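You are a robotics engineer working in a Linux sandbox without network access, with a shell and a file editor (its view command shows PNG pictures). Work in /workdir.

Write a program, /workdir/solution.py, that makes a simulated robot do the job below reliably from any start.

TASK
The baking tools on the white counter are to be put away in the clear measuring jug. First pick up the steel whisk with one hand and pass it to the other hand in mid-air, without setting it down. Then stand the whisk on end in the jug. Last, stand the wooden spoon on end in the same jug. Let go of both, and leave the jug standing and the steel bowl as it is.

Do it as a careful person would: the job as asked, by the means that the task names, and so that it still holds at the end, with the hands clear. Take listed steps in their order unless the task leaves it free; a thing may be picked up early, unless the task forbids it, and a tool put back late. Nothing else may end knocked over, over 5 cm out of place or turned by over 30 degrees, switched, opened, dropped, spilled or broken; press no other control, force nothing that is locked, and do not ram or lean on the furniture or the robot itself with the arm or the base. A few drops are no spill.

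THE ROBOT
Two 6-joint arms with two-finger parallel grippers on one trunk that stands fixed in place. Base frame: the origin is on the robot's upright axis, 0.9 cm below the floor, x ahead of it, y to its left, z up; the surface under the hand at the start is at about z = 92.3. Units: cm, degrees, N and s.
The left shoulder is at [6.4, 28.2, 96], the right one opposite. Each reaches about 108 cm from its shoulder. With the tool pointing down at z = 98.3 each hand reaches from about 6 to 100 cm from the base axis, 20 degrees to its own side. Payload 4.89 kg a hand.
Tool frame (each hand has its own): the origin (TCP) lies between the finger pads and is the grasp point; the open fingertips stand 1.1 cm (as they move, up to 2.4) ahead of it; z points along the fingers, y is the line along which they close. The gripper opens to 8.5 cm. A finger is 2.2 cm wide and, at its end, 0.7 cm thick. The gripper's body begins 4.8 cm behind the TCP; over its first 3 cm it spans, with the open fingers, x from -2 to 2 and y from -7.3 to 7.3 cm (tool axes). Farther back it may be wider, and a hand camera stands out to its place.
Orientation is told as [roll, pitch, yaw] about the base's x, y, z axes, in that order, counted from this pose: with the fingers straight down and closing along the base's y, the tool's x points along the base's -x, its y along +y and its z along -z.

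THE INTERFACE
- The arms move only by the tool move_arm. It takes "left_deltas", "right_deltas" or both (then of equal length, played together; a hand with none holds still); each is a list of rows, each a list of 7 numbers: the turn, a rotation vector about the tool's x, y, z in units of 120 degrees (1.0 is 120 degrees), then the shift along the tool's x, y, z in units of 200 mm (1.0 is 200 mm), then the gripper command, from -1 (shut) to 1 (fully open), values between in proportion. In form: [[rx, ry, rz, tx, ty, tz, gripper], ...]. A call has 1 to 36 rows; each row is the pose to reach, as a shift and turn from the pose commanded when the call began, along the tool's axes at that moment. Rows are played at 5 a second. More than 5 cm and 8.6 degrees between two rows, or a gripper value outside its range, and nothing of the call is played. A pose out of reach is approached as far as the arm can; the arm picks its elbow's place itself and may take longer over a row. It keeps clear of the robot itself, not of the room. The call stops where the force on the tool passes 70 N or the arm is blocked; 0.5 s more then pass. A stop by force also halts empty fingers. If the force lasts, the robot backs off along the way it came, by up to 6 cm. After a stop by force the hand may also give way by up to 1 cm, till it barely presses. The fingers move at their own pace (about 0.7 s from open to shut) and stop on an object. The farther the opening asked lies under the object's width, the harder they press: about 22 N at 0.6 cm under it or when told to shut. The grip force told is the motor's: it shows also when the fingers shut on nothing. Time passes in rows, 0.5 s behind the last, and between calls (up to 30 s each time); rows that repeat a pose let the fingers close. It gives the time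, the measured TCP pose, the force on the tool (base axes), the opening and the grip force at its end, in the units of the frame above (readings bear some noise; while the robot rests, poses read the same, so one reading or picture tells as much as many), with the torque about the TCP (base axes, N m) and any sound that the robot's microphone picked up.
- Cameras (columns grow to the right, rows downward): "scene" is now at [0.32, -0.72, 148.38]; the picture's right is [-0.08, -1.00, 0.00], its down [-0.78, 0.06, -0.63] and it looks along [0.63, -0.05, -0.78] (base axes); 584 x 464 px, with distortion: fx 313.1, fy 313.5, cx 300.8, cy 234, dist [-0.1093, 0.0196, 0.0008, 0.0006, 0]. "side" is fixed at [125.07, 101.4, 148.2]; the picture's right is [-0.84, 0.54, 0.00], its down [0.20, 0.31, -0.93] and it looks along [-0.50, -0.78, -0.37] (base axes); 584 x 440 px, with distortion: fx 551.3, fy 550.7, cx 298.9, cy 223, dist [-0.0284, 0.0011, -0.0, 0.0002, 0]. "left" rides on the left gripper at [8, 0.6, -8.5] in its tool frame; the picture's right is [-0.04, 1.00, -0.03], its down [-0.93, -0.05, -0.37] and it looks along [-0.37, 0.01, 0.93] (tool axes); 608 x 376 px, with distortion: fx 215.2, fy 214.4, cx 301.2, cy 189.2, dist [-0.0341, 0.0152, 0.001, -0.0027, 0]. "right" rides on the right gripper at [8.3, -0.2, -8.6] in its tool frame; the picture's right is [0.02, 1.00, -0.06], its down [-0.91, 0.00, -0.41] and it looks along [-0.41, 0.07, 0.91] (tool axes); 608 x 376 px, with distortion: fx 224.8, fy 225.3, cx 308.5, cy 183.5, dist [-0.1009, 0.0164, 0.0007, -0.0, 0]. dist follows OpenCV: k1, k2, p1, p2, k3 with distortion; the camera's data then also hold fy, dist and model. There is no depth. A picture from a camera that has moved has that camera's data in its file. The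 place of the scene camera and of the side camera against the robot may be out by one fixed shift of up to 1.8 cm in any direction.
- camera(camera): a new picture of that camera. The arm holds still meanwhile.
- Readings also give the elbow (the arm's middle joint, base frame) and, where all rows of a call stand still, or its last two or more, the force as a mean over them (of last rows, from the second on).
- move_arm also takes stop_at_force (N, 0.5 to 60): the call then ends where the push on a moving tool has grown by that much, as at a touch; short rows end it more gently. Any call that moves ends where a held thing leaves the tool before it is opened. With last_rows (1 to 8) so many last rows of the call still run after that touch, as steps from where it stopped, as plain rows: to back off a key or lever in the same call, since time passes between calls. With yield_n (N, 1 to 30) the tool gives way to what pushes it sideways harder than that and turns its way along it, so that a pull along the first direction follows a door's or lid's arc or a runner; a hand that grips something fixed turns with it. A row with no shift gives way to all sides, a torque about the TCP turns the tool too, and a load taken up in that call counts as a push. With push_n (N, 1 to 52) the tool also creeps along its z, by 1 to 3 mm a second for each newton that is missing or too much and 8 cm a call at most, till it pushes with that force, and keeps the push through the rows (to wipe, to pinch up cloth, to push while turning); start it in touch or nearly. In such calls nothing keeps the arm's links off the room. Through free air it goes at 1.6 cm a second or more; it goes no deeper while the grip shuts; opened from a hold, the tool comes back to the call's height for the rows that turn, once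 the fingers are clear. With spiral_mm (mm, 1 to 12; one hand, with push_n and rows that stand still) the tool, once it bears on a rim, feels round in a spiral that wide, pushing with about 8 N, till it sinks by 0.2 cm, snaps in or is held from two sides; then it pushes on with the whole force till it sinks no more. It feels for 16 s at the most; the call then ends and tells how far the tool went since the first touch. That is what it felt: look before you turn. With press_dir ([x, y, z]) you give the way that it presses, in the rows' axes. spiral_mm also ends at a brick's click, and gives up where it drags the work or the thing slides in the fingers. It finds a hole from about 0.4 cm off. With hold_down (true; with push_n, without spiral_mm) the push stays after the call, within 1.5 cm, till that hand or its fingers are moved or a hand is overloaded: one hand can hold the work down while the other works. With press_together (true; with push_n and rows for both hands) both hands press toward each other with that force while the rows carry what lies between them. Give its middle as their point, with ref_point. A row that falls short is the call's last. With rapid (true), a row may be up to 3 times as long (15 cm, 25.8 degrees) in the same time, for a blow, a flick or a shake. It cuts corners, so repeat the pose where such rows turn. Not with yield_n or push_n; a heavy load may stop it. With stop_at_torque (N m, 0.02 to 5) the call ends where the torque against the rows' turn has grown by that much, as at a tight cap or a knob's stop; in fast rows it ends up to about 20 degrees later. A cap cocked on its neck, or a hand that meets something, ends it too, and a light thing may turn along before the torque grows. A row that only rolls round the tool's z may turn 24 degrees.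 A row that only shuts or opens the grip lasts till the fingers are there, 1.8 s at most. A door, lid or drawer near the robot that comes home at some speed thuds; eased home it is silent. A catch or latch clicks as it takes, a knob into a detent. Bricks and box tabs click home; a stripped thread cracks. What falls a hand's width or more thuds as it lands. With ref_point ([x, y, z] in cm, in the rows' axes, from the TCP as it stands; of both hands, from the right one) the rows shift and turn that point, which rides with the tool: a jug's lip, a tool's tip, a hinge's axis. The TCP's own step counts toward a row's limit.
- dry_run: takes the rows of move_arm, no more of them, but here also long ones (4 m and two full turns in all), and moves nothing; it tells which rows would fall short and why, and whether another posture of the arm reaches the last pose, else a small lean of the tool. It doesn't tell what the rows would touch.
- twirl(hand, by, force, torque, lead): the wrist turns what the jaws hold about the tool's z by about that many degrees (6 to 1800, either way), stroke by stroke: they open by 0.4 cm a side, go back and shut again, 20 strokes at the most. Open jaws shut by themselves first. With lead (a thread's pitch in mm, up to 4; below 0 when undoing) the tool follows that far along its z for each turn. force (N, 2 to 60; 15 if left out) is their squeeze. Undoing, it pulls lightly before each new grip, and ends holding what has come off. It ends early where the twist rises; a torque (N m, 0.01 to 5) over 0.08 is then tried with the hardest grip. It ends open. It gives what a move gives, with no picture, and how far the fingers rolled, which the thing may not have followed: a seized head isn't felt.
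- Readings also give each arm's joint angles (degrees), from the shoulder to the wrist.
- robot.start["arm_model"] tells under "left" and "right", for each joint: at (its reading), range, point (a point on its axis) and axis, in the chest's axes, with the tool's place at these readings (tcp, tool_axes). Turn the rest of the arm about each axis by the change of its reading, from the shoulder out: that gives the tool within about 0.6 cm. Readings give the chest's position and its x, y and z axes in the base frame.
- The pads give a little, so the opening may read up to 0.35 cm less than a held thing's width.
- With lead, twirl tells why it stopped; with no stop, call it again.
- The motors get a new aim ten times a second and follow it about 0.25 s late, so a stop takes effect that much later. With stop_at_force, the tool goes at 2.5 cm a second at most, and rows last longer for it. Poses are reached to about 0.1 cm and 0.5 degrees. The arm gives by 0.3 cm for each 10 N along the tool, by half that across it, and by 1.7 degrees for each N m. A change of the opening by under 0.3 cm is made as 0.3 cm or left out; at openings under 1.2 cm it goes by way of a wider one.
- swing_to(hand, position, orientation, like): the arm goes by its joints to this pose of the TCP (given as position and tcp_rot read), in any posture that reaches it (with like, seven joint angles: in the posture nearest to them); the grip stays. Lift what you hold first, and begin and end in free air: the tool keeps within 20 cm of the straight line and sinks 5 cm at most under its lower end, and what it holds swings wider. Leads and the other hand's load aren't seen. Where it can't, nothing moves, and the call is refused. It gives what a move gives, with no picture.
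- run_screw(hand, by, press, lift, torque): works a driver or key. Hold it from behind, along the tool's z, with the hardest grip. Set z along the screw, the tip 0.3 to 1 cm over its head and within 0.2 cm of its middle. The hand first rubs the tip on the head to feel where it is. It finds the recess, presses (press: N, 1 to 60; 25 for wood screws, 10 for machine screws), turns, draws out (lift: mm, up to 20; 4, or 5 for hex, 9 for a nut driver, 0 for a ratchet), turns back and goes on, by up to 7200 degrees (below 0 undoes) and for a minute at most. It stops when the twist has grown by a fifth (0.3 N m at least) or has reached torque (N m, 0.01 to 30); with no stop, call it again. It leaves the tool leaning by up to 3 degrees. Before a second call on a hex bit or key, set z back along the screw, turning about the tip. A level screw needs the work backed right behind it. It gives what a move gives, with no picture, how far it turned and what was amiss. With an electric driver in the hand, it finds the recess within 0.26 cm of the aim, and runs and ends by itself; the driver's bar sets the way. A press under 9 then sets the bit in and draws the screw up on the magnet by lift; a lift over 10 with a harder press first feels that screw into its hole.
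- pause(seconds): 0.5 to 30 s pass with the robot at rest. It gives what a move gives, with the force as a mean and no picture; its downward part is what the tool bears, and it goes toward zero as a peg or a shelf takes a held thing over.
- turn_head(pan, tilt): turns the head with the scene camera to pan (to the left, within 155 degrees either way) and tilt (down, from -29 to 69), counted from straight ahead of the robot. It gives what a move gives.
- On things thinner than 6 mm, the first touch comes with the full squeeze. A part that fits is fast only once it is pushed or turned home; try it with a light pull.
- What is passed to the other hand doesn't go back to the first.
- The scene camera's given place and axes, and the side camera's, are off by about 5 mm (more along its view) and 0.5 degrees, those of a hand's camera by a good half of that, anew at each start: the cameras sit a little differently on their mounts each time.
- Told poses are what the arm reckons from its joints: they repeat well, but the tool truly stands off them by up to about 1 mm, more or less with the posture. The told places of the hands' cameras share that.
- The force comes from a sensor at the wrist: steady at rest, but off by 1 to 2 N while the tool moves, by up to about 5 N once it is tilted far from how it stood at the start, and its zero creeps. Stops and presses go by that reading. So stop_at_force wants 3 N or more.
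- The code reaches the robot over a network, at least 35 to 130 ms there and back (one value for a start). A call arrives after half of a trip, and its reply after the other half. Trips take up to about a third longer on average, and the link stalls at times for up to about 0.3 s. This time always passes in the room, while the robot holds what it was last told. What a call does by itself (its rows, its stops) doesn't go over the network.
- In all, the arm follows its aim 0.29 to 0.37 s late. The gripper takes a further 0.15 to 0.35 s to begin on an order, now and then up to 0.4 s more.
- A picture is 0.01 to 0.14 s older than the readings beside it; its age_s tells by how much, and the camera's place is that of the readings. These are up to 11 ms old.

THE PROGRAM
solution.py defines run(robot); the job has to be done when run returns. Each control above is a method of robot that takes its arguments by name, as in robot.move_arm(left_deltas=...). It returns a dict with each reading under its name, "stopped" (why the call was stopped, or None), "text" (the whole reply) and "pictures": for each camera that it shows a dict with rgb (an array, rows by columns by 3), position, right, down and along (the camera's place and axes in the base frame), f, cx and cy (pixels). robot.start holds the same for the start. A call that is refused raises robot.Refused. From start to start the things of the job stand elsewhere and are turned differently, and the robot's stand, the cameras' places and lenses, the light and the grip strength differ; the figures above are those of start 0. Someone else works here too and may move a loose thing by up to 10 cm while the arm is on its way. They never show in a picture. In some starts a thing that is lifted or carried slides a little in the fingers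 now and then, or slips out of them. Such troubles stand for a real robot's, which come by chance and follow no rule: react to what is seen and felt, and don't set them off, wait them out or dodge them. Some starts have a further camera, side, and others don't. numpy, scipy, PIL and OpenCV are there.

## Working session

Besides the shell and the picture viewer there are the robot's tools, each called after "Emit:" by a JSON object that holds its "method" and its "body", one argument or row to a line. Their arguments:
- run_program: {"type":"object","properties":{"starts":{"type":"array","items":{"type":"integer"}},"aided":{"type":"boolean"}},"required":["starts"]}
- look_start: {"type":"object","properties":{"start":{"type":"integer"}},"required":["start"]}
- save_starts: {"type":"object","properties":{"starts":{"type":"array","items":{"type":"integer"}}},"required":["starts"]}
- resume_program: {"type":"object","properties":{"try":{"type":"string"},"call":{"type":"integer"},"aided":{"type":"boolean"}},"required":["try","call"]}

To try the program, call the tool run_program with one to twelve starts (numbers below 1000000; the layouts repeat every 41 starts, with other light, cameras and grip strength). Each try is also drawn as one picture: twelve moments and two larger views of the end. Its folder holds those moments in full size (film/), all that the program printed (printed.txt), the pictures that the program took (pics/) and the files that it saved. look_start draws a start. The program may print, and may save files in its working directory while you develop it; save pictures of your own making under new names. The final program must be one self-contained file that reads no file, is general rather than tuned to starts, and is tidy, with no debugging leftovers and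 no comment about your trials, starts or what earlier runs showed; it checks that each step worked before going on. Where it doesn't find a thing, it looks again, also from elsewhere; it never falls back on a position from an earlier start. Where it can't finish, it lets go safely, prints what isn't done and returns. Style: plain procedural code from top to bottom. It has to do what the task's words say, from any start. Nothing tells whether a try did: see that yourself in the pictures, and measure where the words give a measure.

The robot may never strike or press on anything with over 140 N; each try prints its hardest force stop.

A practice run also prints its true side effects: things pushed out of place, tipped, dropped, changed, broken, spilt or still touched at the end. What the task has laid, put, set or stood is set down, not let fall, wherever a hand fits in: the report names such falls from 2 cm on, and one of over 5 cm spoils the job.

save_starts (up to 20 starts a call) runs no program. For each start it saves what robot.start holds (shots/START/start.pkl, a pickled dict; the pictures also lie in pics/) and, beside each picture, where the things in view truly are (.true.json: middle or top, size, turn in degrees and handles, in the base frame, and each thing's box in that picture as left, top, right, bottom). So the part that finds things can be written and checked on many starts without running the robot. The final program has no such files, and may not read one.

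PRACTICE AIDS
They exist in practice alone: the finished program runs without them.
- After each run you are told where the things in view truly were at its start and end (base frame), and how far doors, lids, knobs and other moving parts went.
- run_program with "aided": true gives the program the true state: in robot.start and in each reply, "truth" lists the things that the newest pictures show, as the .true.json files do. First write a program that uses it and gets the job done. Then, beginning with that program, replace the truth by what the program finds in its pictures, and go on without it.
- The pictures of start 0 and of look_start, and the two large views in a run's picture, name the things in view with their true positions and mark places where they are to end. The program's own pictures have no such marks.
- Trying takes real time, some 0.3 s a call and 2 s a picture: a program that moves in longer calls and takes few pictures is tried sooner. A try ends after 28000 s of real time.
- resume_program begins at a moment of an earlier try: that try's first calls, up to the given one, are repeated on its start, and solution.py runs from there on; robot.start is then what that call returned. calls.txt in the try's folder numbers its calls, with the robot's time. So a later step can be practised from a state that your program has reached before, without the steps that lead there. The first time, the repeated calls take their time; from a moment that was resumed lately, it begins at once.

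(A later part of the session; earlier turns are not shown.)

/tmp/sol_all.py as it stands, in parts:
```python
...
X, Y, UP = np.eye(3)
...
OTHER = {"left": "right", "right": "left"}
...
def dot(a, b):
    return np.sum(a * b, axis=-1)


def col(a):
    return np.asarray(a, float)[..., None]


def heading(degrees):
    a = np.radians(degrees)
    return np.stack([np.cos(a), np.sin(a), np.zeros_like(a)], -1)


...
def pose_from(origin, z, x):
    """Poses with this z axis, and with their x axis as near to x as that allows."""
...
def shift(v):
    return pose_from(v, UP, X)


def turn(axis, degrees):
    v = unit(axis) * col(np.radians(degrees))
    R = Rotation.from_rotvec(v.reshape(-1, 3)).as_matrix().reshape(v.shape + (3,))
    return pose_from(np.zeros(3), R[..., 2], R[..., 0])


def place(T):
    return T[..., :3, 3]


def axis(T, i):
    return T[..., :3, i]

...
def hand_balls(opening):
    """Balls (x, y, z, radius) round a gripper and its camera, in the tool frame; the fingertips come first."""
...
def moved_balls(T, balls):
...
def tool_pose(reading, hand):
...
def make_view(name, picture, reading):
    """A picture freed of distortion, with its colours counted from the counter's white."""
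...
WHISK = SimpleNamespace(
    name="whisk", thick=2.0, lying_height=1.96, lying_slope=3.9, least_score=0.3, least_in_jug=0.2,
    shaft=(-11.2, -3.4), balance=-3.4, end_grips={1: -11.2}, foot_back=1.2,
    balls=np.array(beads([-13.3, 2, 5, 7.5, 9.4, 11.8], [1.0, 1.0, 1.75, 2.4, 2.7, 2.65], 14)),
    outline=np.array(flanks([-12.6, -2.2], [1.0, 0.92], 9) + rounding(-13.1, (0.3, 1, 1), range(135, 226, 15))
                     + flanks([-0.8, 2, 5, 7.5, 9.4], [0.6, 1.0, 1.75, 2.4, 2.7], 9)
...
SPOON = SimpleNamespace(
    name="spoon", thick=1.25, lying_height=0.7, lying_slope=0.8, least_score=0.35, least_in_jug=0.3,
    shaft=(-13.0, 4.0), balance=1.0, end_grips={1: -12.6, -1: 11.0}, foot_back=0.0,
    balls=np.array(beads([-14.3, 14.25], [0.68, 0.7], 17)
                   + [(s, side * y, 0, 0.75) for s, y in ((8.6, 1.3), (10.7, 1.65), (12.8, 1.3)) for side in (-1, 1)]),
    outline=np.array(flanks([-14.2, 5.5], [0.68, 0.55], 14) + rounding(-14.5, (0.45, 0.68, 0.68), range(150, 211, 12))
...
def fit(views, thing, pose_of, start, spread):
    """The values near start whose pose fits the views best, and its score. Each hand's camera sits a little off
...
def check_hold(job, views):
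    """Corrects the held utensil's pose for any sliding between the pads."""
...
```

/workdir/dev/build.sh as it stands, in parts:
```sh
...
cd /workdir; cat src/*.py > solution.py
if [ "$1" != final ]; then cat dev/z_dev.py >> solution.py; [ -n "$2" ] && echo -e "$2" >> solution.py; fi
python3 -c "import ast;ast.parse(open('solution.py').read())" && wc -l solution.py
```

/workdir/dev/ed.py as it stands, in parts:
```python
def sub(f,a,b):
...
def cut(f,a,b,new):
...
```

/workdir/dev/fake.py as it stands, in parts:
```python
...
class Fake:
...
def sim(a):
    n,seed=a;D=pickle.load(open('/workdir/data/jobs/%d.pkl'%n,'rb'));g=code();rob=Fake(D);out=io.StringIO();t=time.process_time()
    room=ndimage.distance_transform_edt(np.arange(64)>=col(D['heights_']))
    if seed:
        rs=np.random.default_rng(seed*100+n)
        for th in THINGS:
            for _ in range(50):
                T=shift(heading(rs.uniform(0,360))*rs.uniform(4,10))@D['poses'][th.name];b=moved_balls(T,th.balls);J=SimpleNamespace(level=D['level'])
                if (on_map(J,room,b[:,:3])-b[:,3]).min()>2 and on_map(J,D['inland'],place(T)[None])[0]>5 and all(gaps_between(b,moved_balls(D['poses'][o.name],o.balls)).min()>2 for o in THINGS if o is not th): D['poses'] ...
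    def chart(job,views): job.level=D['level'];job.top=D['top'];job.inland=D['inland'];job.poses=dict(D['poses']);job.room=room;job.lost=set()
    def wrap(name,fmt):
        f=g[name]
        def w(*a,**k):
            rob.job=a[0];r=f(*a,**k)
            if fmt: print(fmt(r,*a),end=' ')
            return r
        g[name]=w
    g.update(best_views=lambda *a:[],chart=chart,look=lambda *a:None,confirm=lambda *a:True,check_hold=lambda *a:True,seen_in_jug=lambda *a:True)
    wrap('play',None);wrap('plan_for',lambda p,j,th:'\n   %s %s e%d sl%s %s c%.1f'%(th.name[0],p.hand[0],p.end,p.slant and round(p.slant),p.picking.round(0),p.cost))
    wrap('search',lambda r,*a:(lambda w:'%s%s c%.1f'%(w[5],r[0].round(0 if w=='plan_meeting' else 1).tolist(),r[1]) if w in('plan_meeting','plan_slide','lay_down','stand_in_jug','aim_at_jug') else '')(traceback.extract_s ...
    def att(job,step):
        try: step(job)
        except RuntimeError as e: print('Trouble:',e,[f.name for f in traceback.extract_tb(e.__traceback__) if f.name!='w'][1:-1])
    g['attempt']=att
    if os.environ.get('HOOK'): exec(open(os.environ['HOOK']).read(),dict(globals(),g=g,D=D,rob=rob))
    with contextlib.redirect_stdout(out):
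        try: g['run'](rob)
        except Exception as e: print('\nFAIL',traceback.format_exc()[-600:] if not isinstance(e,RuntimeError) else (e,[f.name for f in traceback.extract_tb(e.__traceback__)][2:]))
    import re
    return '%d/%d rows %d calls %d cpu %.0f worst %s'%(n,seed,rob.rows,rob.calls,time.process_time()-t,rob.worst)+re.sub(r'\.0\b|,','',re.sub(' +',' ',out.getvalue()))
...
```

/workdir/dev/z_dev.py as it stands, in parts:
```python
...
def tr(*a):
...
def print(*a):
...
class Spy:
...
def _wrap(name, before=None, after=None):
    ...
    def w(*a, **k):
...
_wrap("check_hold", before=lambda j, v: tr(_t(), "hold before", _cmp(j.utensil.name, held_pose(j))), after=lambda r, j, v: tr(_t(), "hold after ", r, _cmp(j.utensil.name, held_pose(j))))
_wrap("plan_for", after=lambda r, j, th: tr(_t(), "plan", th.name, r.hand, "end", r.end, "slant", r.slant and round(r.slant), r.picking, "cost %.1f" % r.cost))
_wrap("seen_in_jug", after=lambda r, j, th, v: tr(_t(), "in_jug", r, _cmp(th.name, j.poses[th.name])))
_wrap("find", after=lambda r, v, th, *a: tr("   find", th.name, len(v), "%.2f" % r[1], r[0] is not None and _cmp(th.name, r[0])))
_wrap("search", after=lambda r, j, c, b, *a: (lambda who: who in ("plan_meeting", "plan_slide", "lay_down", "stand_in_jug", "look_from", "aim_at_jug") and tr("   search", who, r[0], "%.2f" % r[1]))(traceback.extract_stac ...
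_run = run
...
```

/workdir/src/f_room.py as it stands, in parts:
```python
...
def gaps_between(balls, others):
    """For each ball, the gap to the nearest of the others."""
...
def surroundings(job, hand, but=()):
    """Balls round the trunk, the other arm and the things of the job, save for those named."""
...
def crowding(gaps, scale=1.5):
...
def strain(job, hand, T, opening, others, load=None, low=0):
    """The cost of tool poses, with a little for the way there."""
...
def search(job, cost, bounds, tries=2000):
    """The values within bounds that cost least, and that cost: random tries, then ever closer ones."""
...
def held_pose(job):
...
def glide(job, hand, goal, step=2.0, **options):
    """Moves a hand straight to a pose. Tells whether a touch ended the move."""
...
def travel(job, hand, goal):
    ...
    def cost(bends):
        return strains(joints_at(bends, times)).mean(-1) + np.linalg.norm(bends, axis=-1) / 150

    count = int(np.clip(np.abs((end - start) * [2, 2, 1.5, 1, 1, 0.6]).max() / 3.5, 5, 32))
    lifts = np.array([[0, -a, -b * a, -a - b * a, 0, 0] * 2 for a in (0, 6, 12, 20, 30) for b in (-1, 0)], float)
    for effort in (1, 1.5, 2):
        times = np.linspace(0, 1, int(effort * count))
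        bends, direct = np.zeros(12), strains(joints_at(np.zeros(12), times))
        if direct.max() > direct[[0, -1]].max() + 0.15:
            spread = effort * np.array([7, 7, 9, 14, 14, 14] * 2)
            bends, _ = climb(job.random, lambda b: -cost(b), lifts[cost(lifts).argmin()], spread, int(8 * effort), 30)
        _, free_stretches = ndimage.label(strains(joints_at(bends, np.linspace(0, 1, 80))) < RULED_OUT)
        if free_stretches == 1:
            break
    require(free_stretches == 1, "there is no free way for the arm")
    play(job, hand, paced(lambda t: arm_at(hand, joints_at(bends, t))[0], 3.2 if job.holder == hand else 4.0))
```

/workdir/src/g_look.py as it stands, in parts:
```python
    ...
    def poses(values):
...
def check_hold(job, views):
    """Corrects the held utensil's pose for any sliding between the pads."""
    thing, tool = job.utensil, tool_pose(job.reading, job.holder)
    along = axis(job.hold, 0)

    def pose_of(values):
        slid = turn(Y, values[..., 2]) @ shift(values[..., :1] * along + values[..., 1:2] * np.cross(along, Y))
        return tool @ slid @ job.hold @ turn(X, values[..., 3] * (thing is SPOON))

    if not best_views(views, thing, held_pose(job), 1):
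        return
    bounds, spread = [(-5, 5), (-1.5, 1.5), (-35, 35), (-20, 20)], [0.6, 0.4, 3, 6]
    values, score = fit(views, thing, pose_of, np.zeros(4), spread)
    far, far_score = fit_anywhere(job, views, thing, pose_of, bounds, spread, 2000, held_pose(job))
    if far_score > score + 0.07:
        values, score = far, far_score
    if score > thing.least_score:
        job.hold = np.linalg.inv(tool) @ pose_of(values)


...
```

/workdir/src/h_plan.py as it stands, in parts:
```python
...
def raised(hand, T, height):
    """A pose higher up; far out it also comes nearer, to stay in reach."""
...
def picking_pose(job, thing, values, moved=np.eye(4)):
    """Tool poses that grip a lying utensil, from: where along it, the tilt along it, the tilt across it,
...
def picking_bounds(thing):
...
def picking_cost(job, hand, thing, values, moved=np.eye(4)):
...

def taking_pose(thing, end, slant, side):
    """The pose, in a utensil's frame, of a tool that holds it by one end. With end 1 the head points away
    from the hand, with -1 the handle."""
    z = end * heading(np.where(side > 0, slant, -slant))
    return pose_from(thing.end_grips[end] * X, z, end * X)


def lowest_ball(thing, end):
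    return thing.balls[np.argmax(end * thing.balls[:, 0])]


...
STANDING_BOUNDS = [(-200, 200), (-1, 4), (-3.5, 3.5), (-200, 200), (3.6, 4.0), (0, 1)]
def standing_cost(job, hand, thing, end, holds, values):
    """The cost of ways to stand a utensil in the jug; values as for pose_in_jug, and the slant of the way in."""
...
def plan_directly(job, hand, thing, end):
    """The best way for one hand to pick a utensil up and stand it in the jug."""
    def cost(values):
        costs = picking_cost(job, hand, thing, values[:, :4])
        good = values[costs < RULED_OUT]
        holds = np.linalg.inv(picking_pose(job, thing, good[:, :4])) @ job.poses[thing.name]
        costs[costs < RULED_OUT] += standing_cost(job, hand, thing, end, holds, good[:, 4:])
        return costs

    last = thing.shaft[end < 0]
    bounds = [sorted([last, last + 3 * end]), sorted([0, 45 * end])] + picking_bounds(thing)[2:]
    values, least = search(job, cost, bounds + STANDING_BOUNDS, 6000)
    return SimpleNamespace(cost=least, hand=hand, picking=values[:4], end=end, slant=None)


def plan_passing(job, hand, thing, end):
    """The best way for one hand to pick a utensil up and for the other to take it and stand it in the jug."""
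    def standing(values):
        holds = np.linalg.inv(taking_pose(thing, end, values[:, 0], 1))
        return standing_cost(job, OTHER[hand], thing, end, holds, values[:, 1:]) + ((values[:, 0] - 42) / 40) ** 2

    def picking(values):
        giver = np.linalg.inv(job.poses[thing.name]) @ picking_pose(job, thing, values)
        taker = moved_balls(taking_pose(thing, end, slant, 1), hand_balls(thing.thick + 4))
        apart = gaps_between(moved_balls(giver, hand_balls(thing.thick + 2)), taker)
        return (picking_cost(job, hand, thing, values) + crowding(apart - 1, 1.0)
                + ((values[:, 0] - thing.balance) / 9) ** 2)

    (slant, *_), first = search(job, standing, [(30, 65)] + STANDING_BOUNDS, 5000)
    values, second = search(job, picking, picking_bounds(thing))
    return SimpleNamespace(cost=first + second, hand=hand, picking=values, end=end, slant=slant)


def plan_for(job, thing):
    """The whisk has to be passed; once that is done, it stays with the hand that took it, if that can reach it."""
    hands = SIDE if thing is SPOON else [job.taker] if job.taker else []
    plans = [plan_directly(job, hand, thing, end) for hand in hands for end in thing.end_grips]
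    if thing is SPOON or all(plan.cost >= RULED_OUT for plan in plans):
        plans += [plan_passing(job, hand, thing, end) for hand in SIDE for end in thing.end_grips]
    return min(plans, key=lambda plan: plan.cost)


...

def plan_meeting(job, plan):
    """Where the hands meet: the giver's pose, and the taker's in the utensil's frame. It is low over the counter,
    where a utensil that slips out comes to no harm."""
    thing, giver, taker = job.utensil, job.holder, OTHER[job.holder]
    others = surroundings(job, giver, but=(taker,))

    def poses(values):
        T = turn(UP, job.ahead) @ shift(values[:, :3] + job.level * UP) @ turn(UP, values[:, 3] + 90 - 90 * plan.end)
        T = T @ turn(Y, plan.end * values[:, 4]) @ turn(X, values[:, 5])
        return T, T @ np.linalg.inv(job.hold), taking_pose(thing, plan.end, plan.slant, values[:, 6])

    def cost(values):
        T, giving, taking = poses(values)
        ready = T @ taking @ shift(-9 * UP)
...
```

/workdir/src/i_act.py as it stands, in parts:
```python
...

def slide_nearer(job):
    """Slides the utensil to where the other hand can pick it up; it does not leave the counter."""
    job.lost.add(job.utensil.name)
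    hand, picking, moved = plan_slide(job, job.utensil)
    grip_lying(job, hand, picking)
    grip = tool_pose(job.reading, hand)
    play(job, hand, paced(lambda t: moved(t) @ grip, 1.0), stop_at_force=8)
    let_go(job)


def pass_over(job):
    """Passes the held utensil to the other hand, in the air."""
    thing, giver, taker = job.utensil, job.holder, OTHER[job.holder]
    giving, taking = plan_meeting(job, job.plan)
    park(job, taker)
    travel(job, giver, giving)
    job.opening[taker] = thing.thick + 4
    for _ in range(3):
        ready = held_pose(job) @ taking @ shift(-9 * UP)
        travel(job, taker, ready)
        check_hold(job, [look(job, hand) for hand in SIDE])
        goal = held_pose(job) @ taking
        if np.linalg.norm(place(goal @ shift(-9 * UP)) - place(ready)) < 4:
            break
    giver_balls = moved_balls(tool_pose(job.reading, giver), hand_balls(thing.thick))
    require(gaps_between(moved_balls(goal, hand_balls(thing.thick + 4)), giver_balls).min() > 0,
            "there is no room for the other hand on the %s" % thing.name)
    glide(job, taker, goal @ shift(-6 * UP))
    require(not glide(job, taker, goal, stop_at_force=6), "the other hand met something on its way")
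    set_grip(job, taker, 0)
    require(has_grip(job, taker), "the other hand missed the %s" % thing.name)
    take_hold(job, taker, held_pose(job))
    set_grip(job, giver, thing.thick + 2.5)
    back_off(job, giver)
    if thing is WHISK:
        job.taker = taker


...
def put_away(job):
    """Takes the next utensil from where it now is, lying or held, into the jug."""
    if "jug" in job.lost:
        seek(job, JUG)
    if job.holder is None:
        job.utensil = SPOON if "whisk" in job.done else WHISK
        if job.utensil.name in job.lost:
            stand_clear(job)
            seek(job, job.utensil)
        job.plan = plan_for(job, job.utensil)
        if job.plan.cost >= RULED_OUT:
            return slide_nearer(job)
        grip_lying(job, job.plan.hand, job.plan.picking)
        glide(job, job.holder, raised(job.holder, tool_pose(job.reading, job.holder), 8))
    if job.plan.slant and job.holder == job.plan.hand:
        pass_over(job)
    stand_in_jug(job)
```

```bash
cd /workdir && cat > /tmp/t.py <<'E'
import sys;sys.path.insert(0,'/workdir/dev')
from load import *
np.set_printoptions(linewidth=200)
D=pickle.load(open('/workdir/runs/016_start221/job.pkl','rb'))
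print(D['heights_'][90:106,72:90])
E
OMP_NUM_THREADS=1 python3 /tmp/t.py; OMP_NUM_THREADS=1 python3 dev/pics.py 016_start221 1 34 44 47 56
```

```text
[[ 0  0  0  0  0  0  0  0  0  0  0  0  0  0  0  0  0  0]
 [ 0  0  0  0  0  0  0  0  0  0  0  0  0  0  0  0  0  0]
 [ 0  0  0  0  0  0  0  0  0  0  0  0  0  0  0  0  0  0]
 [ 0  0  0  0  0  0  0  0  0  0  0  0  0  0  0  0  0  0]
 [ 0  0  0  0  0  0  0  0  0  0  0  0  0  0  0  0  0  0]
 [ 0  0  0  0  0  0  0  0  0  0  0  0  0  0  0  0  0  0]
 [ 0  0  0  0  0  0  0  0  0  0  0  0  0  0  0  0  0  0]
 [ 0  0 13  0  0  0  0 13  0  0  0  0  0  0  0  0  0  0]
 [12 13 13  0  0 12 13  0 13 13  0  0  0  0  0  0  0  0]
 [13  0  0  0 12  0 12 13 14 13 13 13  0  0  0  0  0  0]
 [13 13  0  0  0  0 13 13 14 13 13 13 13  0  0  0  0  0]
 [ 0  0  0  0  0  0  0 13 13 14 13 14 13 12  0  0  0  0]
 [ 0  0  0  0  0  0 12 13 13 14 14 14 14 13  0  0  0  0]
 [ 0  0  0  0  0  0  0  5 13 13 14 14 14 14 13  0  0  0]
 [ 5  5  5  5  5  5 12  0  5  5 13 13 14 14 14 13  0  0]
 [ 0  0  0  5  5  5  5  5 12 13 13 14 14 14 14 13  0  0]]
```

View /tmp/a.png

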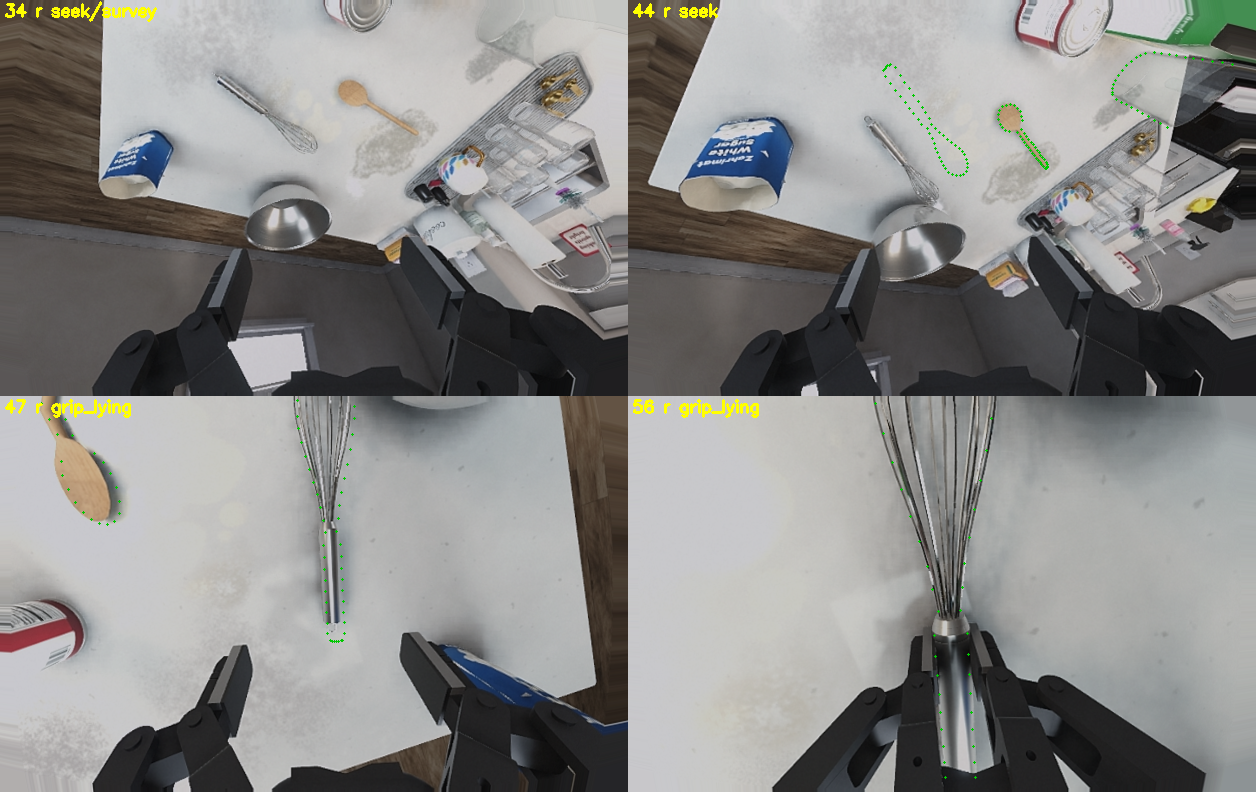

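```bash
cd /workdir && PYTHONPATH=dev python3 - <<'E'
from ed import *
sub("f_room.py", "if direct.max() > direct[[0, -1]].max() + 0.15:", "if direct.max() > min(direct[[0, -1]].max() + 0.15, 2):")
sub("g_look.py", """    bounds, spread = [(-5, 5), (-1.5, 1.5), (-35, 35), (-20, 20)], [0.6, 0.4, 3, 6]
""", """    ends = np.array([-14, 14]) - dot(place(job.hold), along)
    bounds, spread = [np.clip(ends, -11, 11), (-1.5, 1.5), (-35, 35), (-20, 20)], [0.6, 0.4, 3, 6]
""")
sub("g_look.py", "bounds, spread, 2000, held_pose(job))", "bounds, spread, 3000, held_pose(job))")
cut("h_plan.py", "def taking_pose", "def lowest_ball", '''def taking_pose(thing, end, inset, slant):
    """The pose, in a utensil's frame, of a tool that holds it by one end, or by inset farther in. With end 1 the
    head points away from the hand, with -1 the handle."""
    return pose_from(col(thing.end_grips[end] + end * inset) * X, end * heading(slant), end * X)


''')
cut("h_plan.py", "def plan_passing", "def plan_for", '''def plan_taking(job, hand, thing, end, most_inset=0, room=lambda taking: 0):
    """The inset and slant of the grip from which a hand best stands a utensil in the jug, and its cost."""
    def cost(values):
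        inset, slant = np.maximum(values[:, 0], 0), values[:, 1]
        taking = taking_pose(thing, end, inset, slant)
        return (standing_cost(job, hand, thing, end, np.linalg.inv(taking), values[:, 2:]) + room(taking)
                + inset + ((slant - 42) / 40) ** 2)

    bounds = [(-most_inset, most_inset), (30, 65 + 2 * most_inset)]
    values, least = search(job, cost, bounds + STANDING_BOUNDS, 5000)
    return max(values[0], 0), values[1], least


def hands_crowding(thing, giving, taking, margin):
    """The cost of two grips on a utensil, given in its frame, for the hands being near each other."""
    giver, taker = moved_balls(giving, hand_balls(thing.thick + 2)), moved_balls(taking, hand_balls(thing.thick + 4))
    return crowding(gaps_between(giver, taker) - margin, 1.0)


def plan_passing(job, hand, thing, end):
    """The best way for one hand to pick a utensil up and for the other to take it and stand it in the jug."""
    inset, slant, first = plan_taking(job, OTHER[hand], thing, end)

    def cost(values):
        giving = np.linalg.inv(job.poses[thing.name]) @ picking_pose(job, thing, values)
        return (picking_cost(job, hand, thing, values) + ((values[:, 0] - thing.balance) / 9) ** 2
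                + hands_crowding(thing, giving, taking_pose(thing, end, inset, slant), 1))

    values, second = search(job, cost, picking_bounds(thing))
    return SimpleNamespace(cost=first + second, hand=hand, picking=values, end=end, passing=True)


''')
sub("h_plan.py", "end=end, slant=None)", "end=end, passing=False)")
sub("h_plan.py", "def plan_meeting(job, plan):", "def plan_meeting(job):")
sub("h_plan.py", """    thing, giver, taker = job.utensil, job.holder, OTHER[job.holder]
    others = surroundings(job, giver, but=(taker,))
""", """    thing, end, giver, taker = job.utensil, job.plan.end, job.holder, OTHER[job.holder]
    others = surroundings(job, giver, but=(taker,))
    inset, slant, _ = plan_taking(job, taker, thing, end, 8,
                                  lambda taking: hands_crowding(thing, np.linalg.inv(job.hold), taking, 0.3))
""")
sub("h_plan.py", "90 * plan.end)", "90 * end)")
sub("h_plan.py", "plan.end * values[:, 4]", "end * values[:, 4]")
sub("h_plan.py", "taking_pose(thing, plan.end, plan.slant, values[:, 6])", "taking_pose(thing, end, inset, np.copysign(slant, values[:, 6]))")
sub("i_act.py", "plan_meeting(job, job.plan)", "plan_meeting(job)")
sub("i_act.py", "if job.plan.slant and", "if job.plan.passing and")
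sub("i_act.py", """        glide(job, job.holder, raised(job.holder, tool_pose(job.reading, job.holder), 8))
""", """        lift(job)
""")
sub("i_act.py", '''def slide_nearer(job):''', '''def lift(job):
    """Lifts the gripped utensil off the counter; slantwise where that keeps it clear of things and in reach."""
    thing, hand = job.utensil, job.holder
    grip, others = tool_pose(job.reading, hand), surroundings(job, hand)

    def lifted(values, t):
        return shift(t * (values[..., :1] * X + values[..., 1:] * Y + 8 * UP)) @ grip

    def cost(values):
        return np.linalg.norm(values, axis=-1) / 2 + sum(
            strain(job, hand, T, thing.thick, others, moved_balls(T @ job.hold, thing.balls), len(thing.balls) + 4)
            for T in (lifted(values, t) for t in (0.25, 0.5, 0.75, 1)))

    glide(job, hand, lifted(search(job, cost, [(-10, 10), (-10, 10)], 250)[0], 1))


def slide_nearer(job):''')
sub("dev/z_dev.py", '''"slant", r.slant and round(r.slant)''', '''"pass", r.passing''')
sub("dev/z_dev.py", '''("plan_meeting", "plan_slide",''', '''("lift", "plan_meeting", "plan_slide",''')
sub("dev/z_dev.py", '''_wrap("seen_in_jug"''', '''_wrap("plan_taking", after=lambda r, j, *a: j.holder and tr("   taking", np.array(r)))\n_wrap("seen_in_jug"''')
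sub("dev/fake.py", "p.slant and round(p.slant)", "p.passing")
sub("dev/fake.py", "'%s%s c%.1f'%(w[5],", "'%s%s c%.1f'%((w+' L')[5],")
sub("dev/fake.py", "in('plan_meeting',", "in('lift','plan_meeting',")
sub("dev/fake.py", "    def att(job", "    wrap('plan_taking',lambda r,j,*a:'T%.1f/%.0f/c%.1f'%r if j.holder else '')\n    def att(job")
E
cat dev/fsum.sh; ls data/jobs | wc -l; time OMP_NUM_THREADS=1 python3 dev/fake.py 0 0 1 2 10 16 23 | cut -c1-260
```

```text
echo $(grep -c "Done: the spoon" $1) of $(grep -c " rows " $1); awk '/ rows /{n=$1} /Trouble|FAIL|UNREACH|Not done|Error|Warn| s\[| o\[/{print n, substr($0,1,260)}' $1 | head -${2:-20}; grep -o "^[0-9]*/[0-9]* .*worst (\(-\|0\.[0-4]\).*" $1
40
0/0 rows 611 calls 79 cpu 8 worst (2.3, 4, 'left', [76.0, 16.0, 118.0, 2.0], ['put_away:1416', 'pass_over:1301', 'set_grip:734']) 
 w r e1 slTrue [-4. 7. -4. 1.] c2.3 L[-0 0] c1.5 T0/39/c0.9 m[77 17 19 -129 51 -23 0] c2.7 t[99.9 1.2 0.2 199.1 3.7 0.2] c0.7 
 s r e-1 slTrue [ 3. -2. -2. 0.] c5.3 L[-0.7 -0.1] c4.1 T0/55/c4 m[69 9 15 -136 30 48 0] c2.8 t[-45.8 -0.7 3.5 -57.5 3.9 0.4] c3.5 Done: the whisk stands in the jug.
Done: the spoon stands in the jug.

1/0 rows 553 calls 71 cpu 6 worst (0.1, 1, 'right', [96.0, 7.0, 108.0, 1.0], ['let_go:1366', 'back_off:1224', 'glide:755']) 
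 w r e1 slTrue [-3. -4. 2. 1.] c2 L[-0 -0] c0.4 T0/39/c1.1 m[67 -2 15 -131 43 -21 1] c2.5 t[-200 1.2 0 -79.1 3.6 0.2] c0.7 
 s r e-1 slFalse [ 2. -9. 6. -1.] c8.4 L[-0.2 0] c1.5 t[199.9 -1 3.3 30.2 3.9 0.7] c6.4 Done: the whisk stands in the jug.
Done: the spoon stands in the jug.

2/0 rows 626 calls 79 cpu 5 worst (3.0, 4, 'right', [99.0, -17.0, 96.0, 2.0], ['put_away:1413', 'grip_lying:1247', 'set_grip:734']) 
 w r e1 slTrue [-3. -5. -1. -1.] c2.1 L[-0.1 -0.2] c1.4 T0/40/c1 m[76 -2 14 -133 30 -41 0] c2.6 t[108.9 1.2 0.3 -154.3 3.7 0.2] c0.7 
 s r e-1 slTrue [ -7. 30. -20. 1.] c10.8 L[-2.7 -3.3] c4.1 T0/55/c4.2 m[74 -10 12 -139 7 60 1] c2.2 t[-65.2 -0.9 3.5 -43.8 3.7 0.6] c4 Done: the whisk stands in the jug.
Done: the spoon stands in the jug.

10/0 rows 642 calls 80 cpu 9 worst (3.5, 4, 'right', [55.0, -13.0, 97.0, 2.0], ['put_away:1413', 'grip_lying:1241', 'glide:755']) 
 w r e1 slTrue [-3. -2. -1. 1.] c1.3 L[0 0] c0.2 T0/42/c0.9 m[67 -2 14 -121 29 -35 1] c2.2 t[91.7 1.2 0 184.8 3.6 0.2] c0.6 
 s l e-1 slTrue [-0. 15. -3. 1.] c4.8 L[-1.5 1.4] c2.1 T0/46/c3.9 m[69 -3 10 60 11 57 0] c2.3 t[-41.6 -0.8 3.5 -35 4 0.6] c4 Done: the whisk stands in the jug.
Done: the spoon stands in the jug.

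16/0 rows 664 calls 80 cpu 8 worst (2.9, 36, 'right', [77.0, -9.0, 111.0, 4.0], ['put_away:1413', 'grip_lying:1241', 'glide:755']) 
 w r e1 slTrue [-3. 2. -1. 1.] c1.7 L[-0 0] c0.7 T0/38/c0.8 m[57 -5 18 -148 66 -18 1] c2.6 t[78.3 1.2 0 -190.5 3.6 0.2] c0.6 
 s r e-1 slTrue [ 2. -26. 2. -0.] c6.5 L[-1.8 -0.9] c2.3 T0/40/c4.2 m[58 -5 18 -143 70 13 1] c3 t[-53.4 -1 3.4 -65.5 3.7 0.5] c3.7 Done: the whisk stands in the jug.
Done: the spoon stands in the jug.

23/0 rows 250 calls 35 cpu 3 worst (3.4, 6, 'left', [82.0, 50.0, 102.0, 2.0], ['att:46', 'put_away:1412', 'slide_nearer:1278']) 
 w l e1 slTrue [-3. -3. -1. 1.] c1000000.9 s[-11.2 3.8 -0.6 0.8] c0.7 s[7 -12 -67.4 2.4 5.9 12 -4.3 -27.6 -2.2 0.2] c6.4 
FAIL 569 in find
 guesses = jug_guesses(views level allowed) if thing is JUG else utensil_guesses(views thing level allowed)
 ~~~~~~~~~~~~~~~^^^^^^^^^^^^^^^^^^^^^^^^^^^^^^
 File "/tmp/sol_all.py" line 520 in utensil_guesses
 images = [steeliness(v) for v in views]
 ~~~~~~~~~~^^^
 File "/tmp/sol_all.py" line 392 in steeliness
 ground = cv2.morphologyEx(blur(view.grey 0.7) cv2.MORPH_CLOSE disc)
 ^^^^^^^^^
AttributeError: 'NoneType' object has no attribute 'grey'


real	0m20.413s
user	0m39.002s
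sys	0m0.802s
```

```bash
cd /workdir && cat /tmp/hook.py; cat > /tmp/hook2.py <<'E'
g['find']=lambda v,th,*a:(rob.job.poses[th.name],1.0)
st={'n':0}
def ch(job,views):
    st['n']+=1
    if st['n']==1: job.hold=job.hold@shift(float(os.environ['SL'])*X); print('SLID',end=' ')
g['check_hold']=ch
E
for s in 3 4.5 6 7.5 9.4; do echo slide $s; SL=$s HOOK=/tmp/hook2.py OMP_NUM_THREADS=1 python3 dev/fake.py 0 10 3 | grep "^ w" | cut -c1-420; done
```

```text
def seek(job,th):
    if job.top is None: g['survey'](job)
    job.lost.discard(th.name)
g['seek']=seek
slide 3
 w r e1 slTrue [-3. -2. -1. 1.] c1.3 L[0 0] c0.2 T0/42/c0.9 m[67 -2 14 -121 29 -35 1] c2.2 SLID t[98.6 1.2 0.1 -165.6 3.6 0.2] c0.6 
 w r e1 slTrue [-3. -1. 1. 1.] c1.2 L[0 -0] c0.2 T0/42/c1 m[64 -18 14 -150 31 -39 0] c2 SLID t[105.9 1.2 -0 192.6 3.7 0.3] c0.8 
slide 4.5
 w r e1 slTrue [-3. -2. -1. 1.] c1.3 L[0 0] c0.2 T0/42/c0.9 m[67 -2 14 -121 29 -35 1] c2.2 SLID t[96.4 1.2 0 182.7 3.6 0.2] c0.6 
 w r e1 slTrue [-3. -1. 1. 1.] c1.2 L[0 -0] c0.2 T0/42/c1 m[64 -18 14 -150 31 -39 0] c2 SLID t[105.8 1.2 -0.2 199.4 3.7 0.2] c0.7 
slide 6
 w r e1 slTrue [-3. -2. -1. 1.] c1.3 L[0 0] c0.2 T0/42/c0.9 m[67 -2 14 -121 29 -35 1] c2.2 SLID Trouble: there is no room for the other hand on the whisk ['put_away' 'pass_over']
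 w r e1 slTrue [-3. -1. 1. 1.] c1.2 L[0 -0] c0.2 T0/42/c1 m[64 -18 14 -150 31 -39 0] c2 SLID Trouble: there is no room for the other hand on the whisk ['put_away' 'pass_over']
slide 7.5
 w r e1 slTrue [-3. -2. -1. 1.] c1.3 L[0 0] c0.2 T0/42/c0.9 m[67 -2 14 -121 29 -35 1] c2.2 SLID Trouble: there is no room for the other hand on the whisk ['put_away' 'pass_over']
 w r e1 slTrue [-3. -1. 1. 1.] c1.2 L[0 -0] c0.2 T0/42/c1 m[64 -18 14 -150 31 -39 0] c2 SLID Trouble: there is no room for the other hand on the whisk ['put_away' 'pass_over']
slide 9.4
 w r e1 slTrue [-3. -2. -1. 1.] c1.3 L[0 0] c0.2 T0/42/c0.9 m[67 -2 14 -121 29 -35 1] c2.2 SLID Trouble: there is no room for the other hand on the whisk ['put_away' 'pass_over']
 w r e1 slTrue [-3. -1. 1. 1.] c1.2 L[0 -0] c0.2 T0/42/c1 m[64 -18 14 -150 31 -39 0] c2 SLID Trouble: there is no room for the other hand on the whisk ['put_away' 'pass_over']
```

```bash
cd /workdir && cat > dev/evalhold.py <<'E'
import sys;sys.path.insert(0,'/workdir/dev')
from load import *
from multiprocessing import Pool
def err(job,t):
    T=held_pose(job);s=-8.0 if job.utensil is WHISK else -6.0
    return T[:3,:3].T@(place(T)+s*axis(T,0)-t['handles'][0])
def one(d):
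    L=pickle.load(open(d,'rb'));O=[];rs=np.random.default_rng(1)
    for a,b in zip(L,L[1:]):
        if a['who'] and a['who']==b['who'] and a['who'][-1] in('pass_over','aim_at_jug') and b['n']==a['n']+1 and a['job']['holder']:
            j=a['job'];th=WHISK if j['utensil']=='whisk' else SPOON
            t={**a['truth'],**b['truth']}.get('whisk' if th is WHISK else 'wooden spoon')
            if not t: continue
            V=[make_view(e['cam'],e['pic'],e['reading']) for e in (a,b)]
            for off in (0,rs.uniform(3,10)*rs.choice([-1,1])):
                job=SimpleNamespace(reading=a['reading'],holder=j['holder'],hold=j['hold']@shift(off*X),utensil=th,random=np.random.default_rng(0))
                if abs(dot(place(job.hold),axis(job.hold,0)))>13.5: job.hold=j['hold']@shift(-off*X);off=-off
                e0=err(job,t);check_hold(job,V);O.append((d[14:-8],a['n'],th.name,a['who'][-1],round(off,1),e0.round(1),err(job,t).round(1)))
    return O
if __name__=='__main__':
    with Pool(2) as p: O=sum(p.map(one,sorted(glob.glob('/workdir/runs/%s*/dev.pkl'%sys.argv[1]))),[])
    for z in (True,False):
        S=[o for o in O if (o[4]==0)==z];E=np.array([np.linalg.norm(o[6]) for o in S]);print('unshifted' if z else 'shifted',len(S),np.percentile(E,[50,90,99]).round(1))
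        for o,e in zip(S,E):
            if e>1.7: print('  ',*o)
E
time OMP_NUM_THREADS=1 python3 dev/evalhold.py '01[236]'
```

```text
unshifted 117 [0.4 1.  7.9]
   013_start150 51 whisk pass_over 0 [-0.   0.   0.3] [-1.8  0.   0.4]
   016_start215 60 whisk pass_over 0 [-9.9  0.   0.7] [-9.2  0.   0.5]
   016_start215 70 whisk pass_over 0 [-9.2 -0.   0.5] [-9.1 -0.  -0. ]
shifted 117 [ 0.7  9.4 10.4]
   012_start103 61 whisk aim_at_jug -4.0 [-4.3 -0.1 -0. ] [-1.8 -0.4 -0. ]
   012_start103 92 spoon aim_at_jug -9.6 [-9.7 -0.   0.2] [-9.7 -0.   0.2]
   012_start12 90 spoon pass_over -9.6 [-10.2   0.    0. ] [-10.2   0.    0. ]
   012_start12 121 spoon aim_at_jug -6.0 [-6.   0.1  0.4] [-6.   0.1  0.4]
   012_start14 60 whisk aim_at_jug -4.0 [-5.1 -0.  -0. ] [-1.7 -0.6 -0. ]
   012_start14 100 spoon pass_over -9.6 [-9.8  0.  -0.1] [-9.8  0.  -0.1]
   012_start14 111 spoon aim_at_jug 6.0 [ 4.9 -0.1 -0.1] [ 4.9 -0.1 -0.1]
   012_start15 60 whisk aim_at_jug -4.0 [-3.6 -0.  -0. ] [-3.6 -0.  -0. ]
   012_start16 99 spoon pass_over 9.6 [10.4 -0.  -0. ] [10.4 -0.  -0. ]
   012_start16 115 spoon aim_at_jug -8.8 [-8.3  0.4  0.1] [-8.3  0.4  0.1]
   012_start21 89 spoon aim_at_jug -9.6 [-9.6 -0.  -0.1] [-9.6 -0.  -0.1]
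   012_start35 60 whisk aim_at_jug -4.0 [-3.6 -0.  -0.1] [-3.6 -0.  -0.1]
   012_start35 90 spoon pass_over -9.6 [-9.6  0.  -0. ] [-9.6  0.  -0. ]
   012_start35 100 spoon aim_at_jug 6.0 [ 5.9  0.  -0.3] [ 5.9  0.  -0.3]
   012_start84 101 spoon aim_at_jug 6.0 [ 5.7  1.  -0.4] [ 5.3 -0.  -0.4]
   013_start140 90 spoon aim_at_jug -9.6 [-9.8 -0.  -0. ] [-8.5 -0.  -0. ]
   013_start142 138 whisk aim_at_jug 4.0 [3.9 0.  0.1] [4.  0.  0.3]
   013_start143 99 spoon pass_over -9.6 [-9.  -0.  -0.2] [-9.  -0.  -0.2]
   013_start145 90 spoon pass_over -9.6 [-9.3  0.1 -0. ] [-9.3  0.1 -0. ]
   013_start147 90 spoon aim_at_jug -9.6 [-9.1 -0.1  0.1] [-8.6 -0.1 -0.3]
   013_start148 89 spoon pass_over -9.6 [-9.1 -0.1  0. ] [-9.1 -0.1  0. ]
   013_start150 51 whisk pass_over 6.6 [6.6 0.  0.3] [6.6 0.  0.3]
   013_start150 90 spoon pass_over -9.6 [-9.5 -0.   0. ] [-9.5 -0.   0. ]
   016_start215 50 whisk pass_over 6.6 [-2.8 -0.1  1.6] [-1.8 -0.1  1.2]
   016_start215 60 whisk pass_over 4.0 [-5.8  0.   0.7] [-5.4  0.   0.5]
   016_start215 70 whisk pass_over -9.6 [-18.8  -0.    0.5] [-11.2  -0.   -0.1]
   016_start215 141 spoon pass_over -6.8 [-6.3 -0.   0. ] [-6.3 -0.   0. ]
   016_start216 100 spoon pass_over -9.6 [-10.    0.1   0.1] [-10.    0.1   0.1]
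   016_start216 110 spoon aim_at_jug 6.0 [ 5.8  0.1 -0. ] [ 5.8  0.1 -0. ]
   016_start217 90 spoon pass_over -9.6 [-10.2   0.   -0.1] [-10.2   0.   -0.1]
   016_start218 108 spoon pass_over -9.6 [-9.1 -0.   0. ] [-7.5 -0.  -0.1]
   016_start219 128 spoon pass_over -9.6 [-9.  -0.  -0.1] [-9.  -0.  -0.1]
   016_start221 123 spoon pass_over 9.6 [10.  -0.   0.1] [10.  -0.   0.1]
   016_start222 69 whisk aim_at_jug -4.0 [-3.8 -0.1 -0.1] [-2.6 -0.3 -0.1]
   016_start222 99 spoon aim_at_jug -9.6 [-9.5 -0.1 -0. ] [-9.5 -0.1 -0. ]
   016_start223 90 spoon aim_at_jug 9.6 [ 9.3  0.1 -0.1] [ 9.3  0.1 -0.1]
   016_start224 60 whisk aim_at_jug -4.0 [-3.7 -0.  -0.1] [-2.5  0.4 -0.1]
real	0m34.788s
user	1m7.382s
sys	0m1.088s
```

```bash
cd /workdir && cat > dev/profhold.py <<'E'
import sys;sys.path.insert(0,'/workdir/dev')
from evalhold import *
def cases(d):
    L=pickle.load(open(d,'rb'))
    for a,b in zip(L,L[1:]):
        if a['who'] and a['who']==b['who'] and a['who'][-1] in('pass_over','aim_at_jug') and b['n']==a['n']+1 and a['job']['holder']:
            j=a['job'];th=WHISK if j['utensil']=='whisk' else SPOON
            t={**a['truth'],**b['truth']}.get('whisk' if th is WHISK else 'wooden spoon')
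            if t: yield a,b,SimpleNamespace(reading=a['reading'],holder=j['holder'],hold=j['hold'],utensil=th,random=np.random.default_rng(0)),t
def prof(d):
    O=[]
    for a,b,job,t in cases(d):
        V=[make_view(e['cam'],e['pic'],e['reading']) for e in (a,b)];th=job.utensil
        T=held_pose(job)@shift(-err(job,t));S=[]
        for s in range(-10,11,2):
            f=lambda v:T@shift(s*X+v[...,:1]*Y+v[...,1:2]*UP+v[...,4:5]*X)@turn(Y,v[...,2])@turn(UP,v[...,3])
            S.append(fit(V,th,f,np.zeros(5),[.3,.3,2,2,.25])[1])
        O.append((d[14:-8],a['n'],th.name,a['who'][-1][:4],round(-dot(place(np.linalg.inv(tool_pose(job.reading,job.holder))@T),axis(job.hold,0))),np.array(S)))
    return O
if __name__=='__main__':
    with Pool(2) as p: O=sum(p.map(prof,sorted(glob.glob('/workdir/runs/%s*/dev.pkl'%sys.argv[1]))),[])
    for k in (('whisk','pass'),('whisk','aim_'),('spoon','pass'),('spoon','aim_')):
        S=np.array([o[5]-o[5][5] for o in O if o[2:4]==k]);print(k,len(S),'true',np.percentile([o[5][5] for o in O if o[2:4]==k],[0,50]).round(2))
        for q in (50,90,100): print('   ',q,(100*np.percentile(S,q,axis=0)).round().astype(int))
    for o in O:
        if '215' in o[0]: print(*o[:5],(100*o[5]).round().astype(int))
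E
time OMP_NUM_THREADS=1 python3 dev/profhold.py '01[236]'; OMP_NUM_THREADS=1 python3 dev/pics.py 016_start215 1 50 51 60 61
```

```text
('whisk', 'pass') 33 true [0.  0.6]
    50 [-37 -35 -34 -24  -6   0  -4 -44 -44 -35 -34]
    90 [-21 -16 -13 -16   4   0   0 -30 -30 -24 -20]
    100 [37 36 39 42 47  0  1  0  0  0  0]
('whisk', 'aim_') 30 true [0.45 0.58]
    50 [-50 -42 -35 -24  -8   0  -6 -19 -36 -50 -55]
    90 [-41 -31 -19 -12  -2   0  -2 -11 -31 -41 -42]
    100 [-26 -26 -16  -4   3   0   1  -9 -11 -19 -39]
('spoon', 'pass') 21 true [0.53 0.72]
    50 [-70 -70 -24 -12  -4   0 -13 -21 -24 -20 -23]
    90 [-18 -13  -7  -3  -1   0  -8 -14 -14 -11 -12]
    100 [-12  -7  -2  -1   0   0   0 -13 -12 -10  -7]
('spoon', 'aim_') 33 true [0.39 0.83]
    50 [-45 -41 -34 -27  -9   0  -7 -16 -21 -27 -35]
    90 [-25 -21 -16  -9  -1   0  -2  -9 -11 -16 -22]
    100 [ -2   1   1   0   2   0   0  -7   0  -8 -10]
016_start215 50 whisk pass -13 [34 31 24 27 43 48  0  0  0  0  0]
016_start215 60 whisk pass -13 [37 36 39 42 47  0  0  0  0  0  0]
016_start215 70 whisk pass -13 [42 40 36 41 52 44  0  0  0  0  0]
016_start215 102 whisk pass -4 [32 31 20 29 46 54 54 25 23  0  0]
016_start215 112 whisk aim_ -12 [19 21 27 36 57 66 60 44 32 12  5]
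016_start215 141 spoon pass 0 [ 0  0  0 60 66 72 59 51 48 48 50]
016_start215 170 spoon pass 0 [ 0  0  0 59 63 72 62 53 50 52 49]
016_start215 180 spoon aim_ 11 [25 29 38 47 64 75 72 64 62 54  0]
real	0m28.069s
user	0m53.447s
sys	0m0.919s
```

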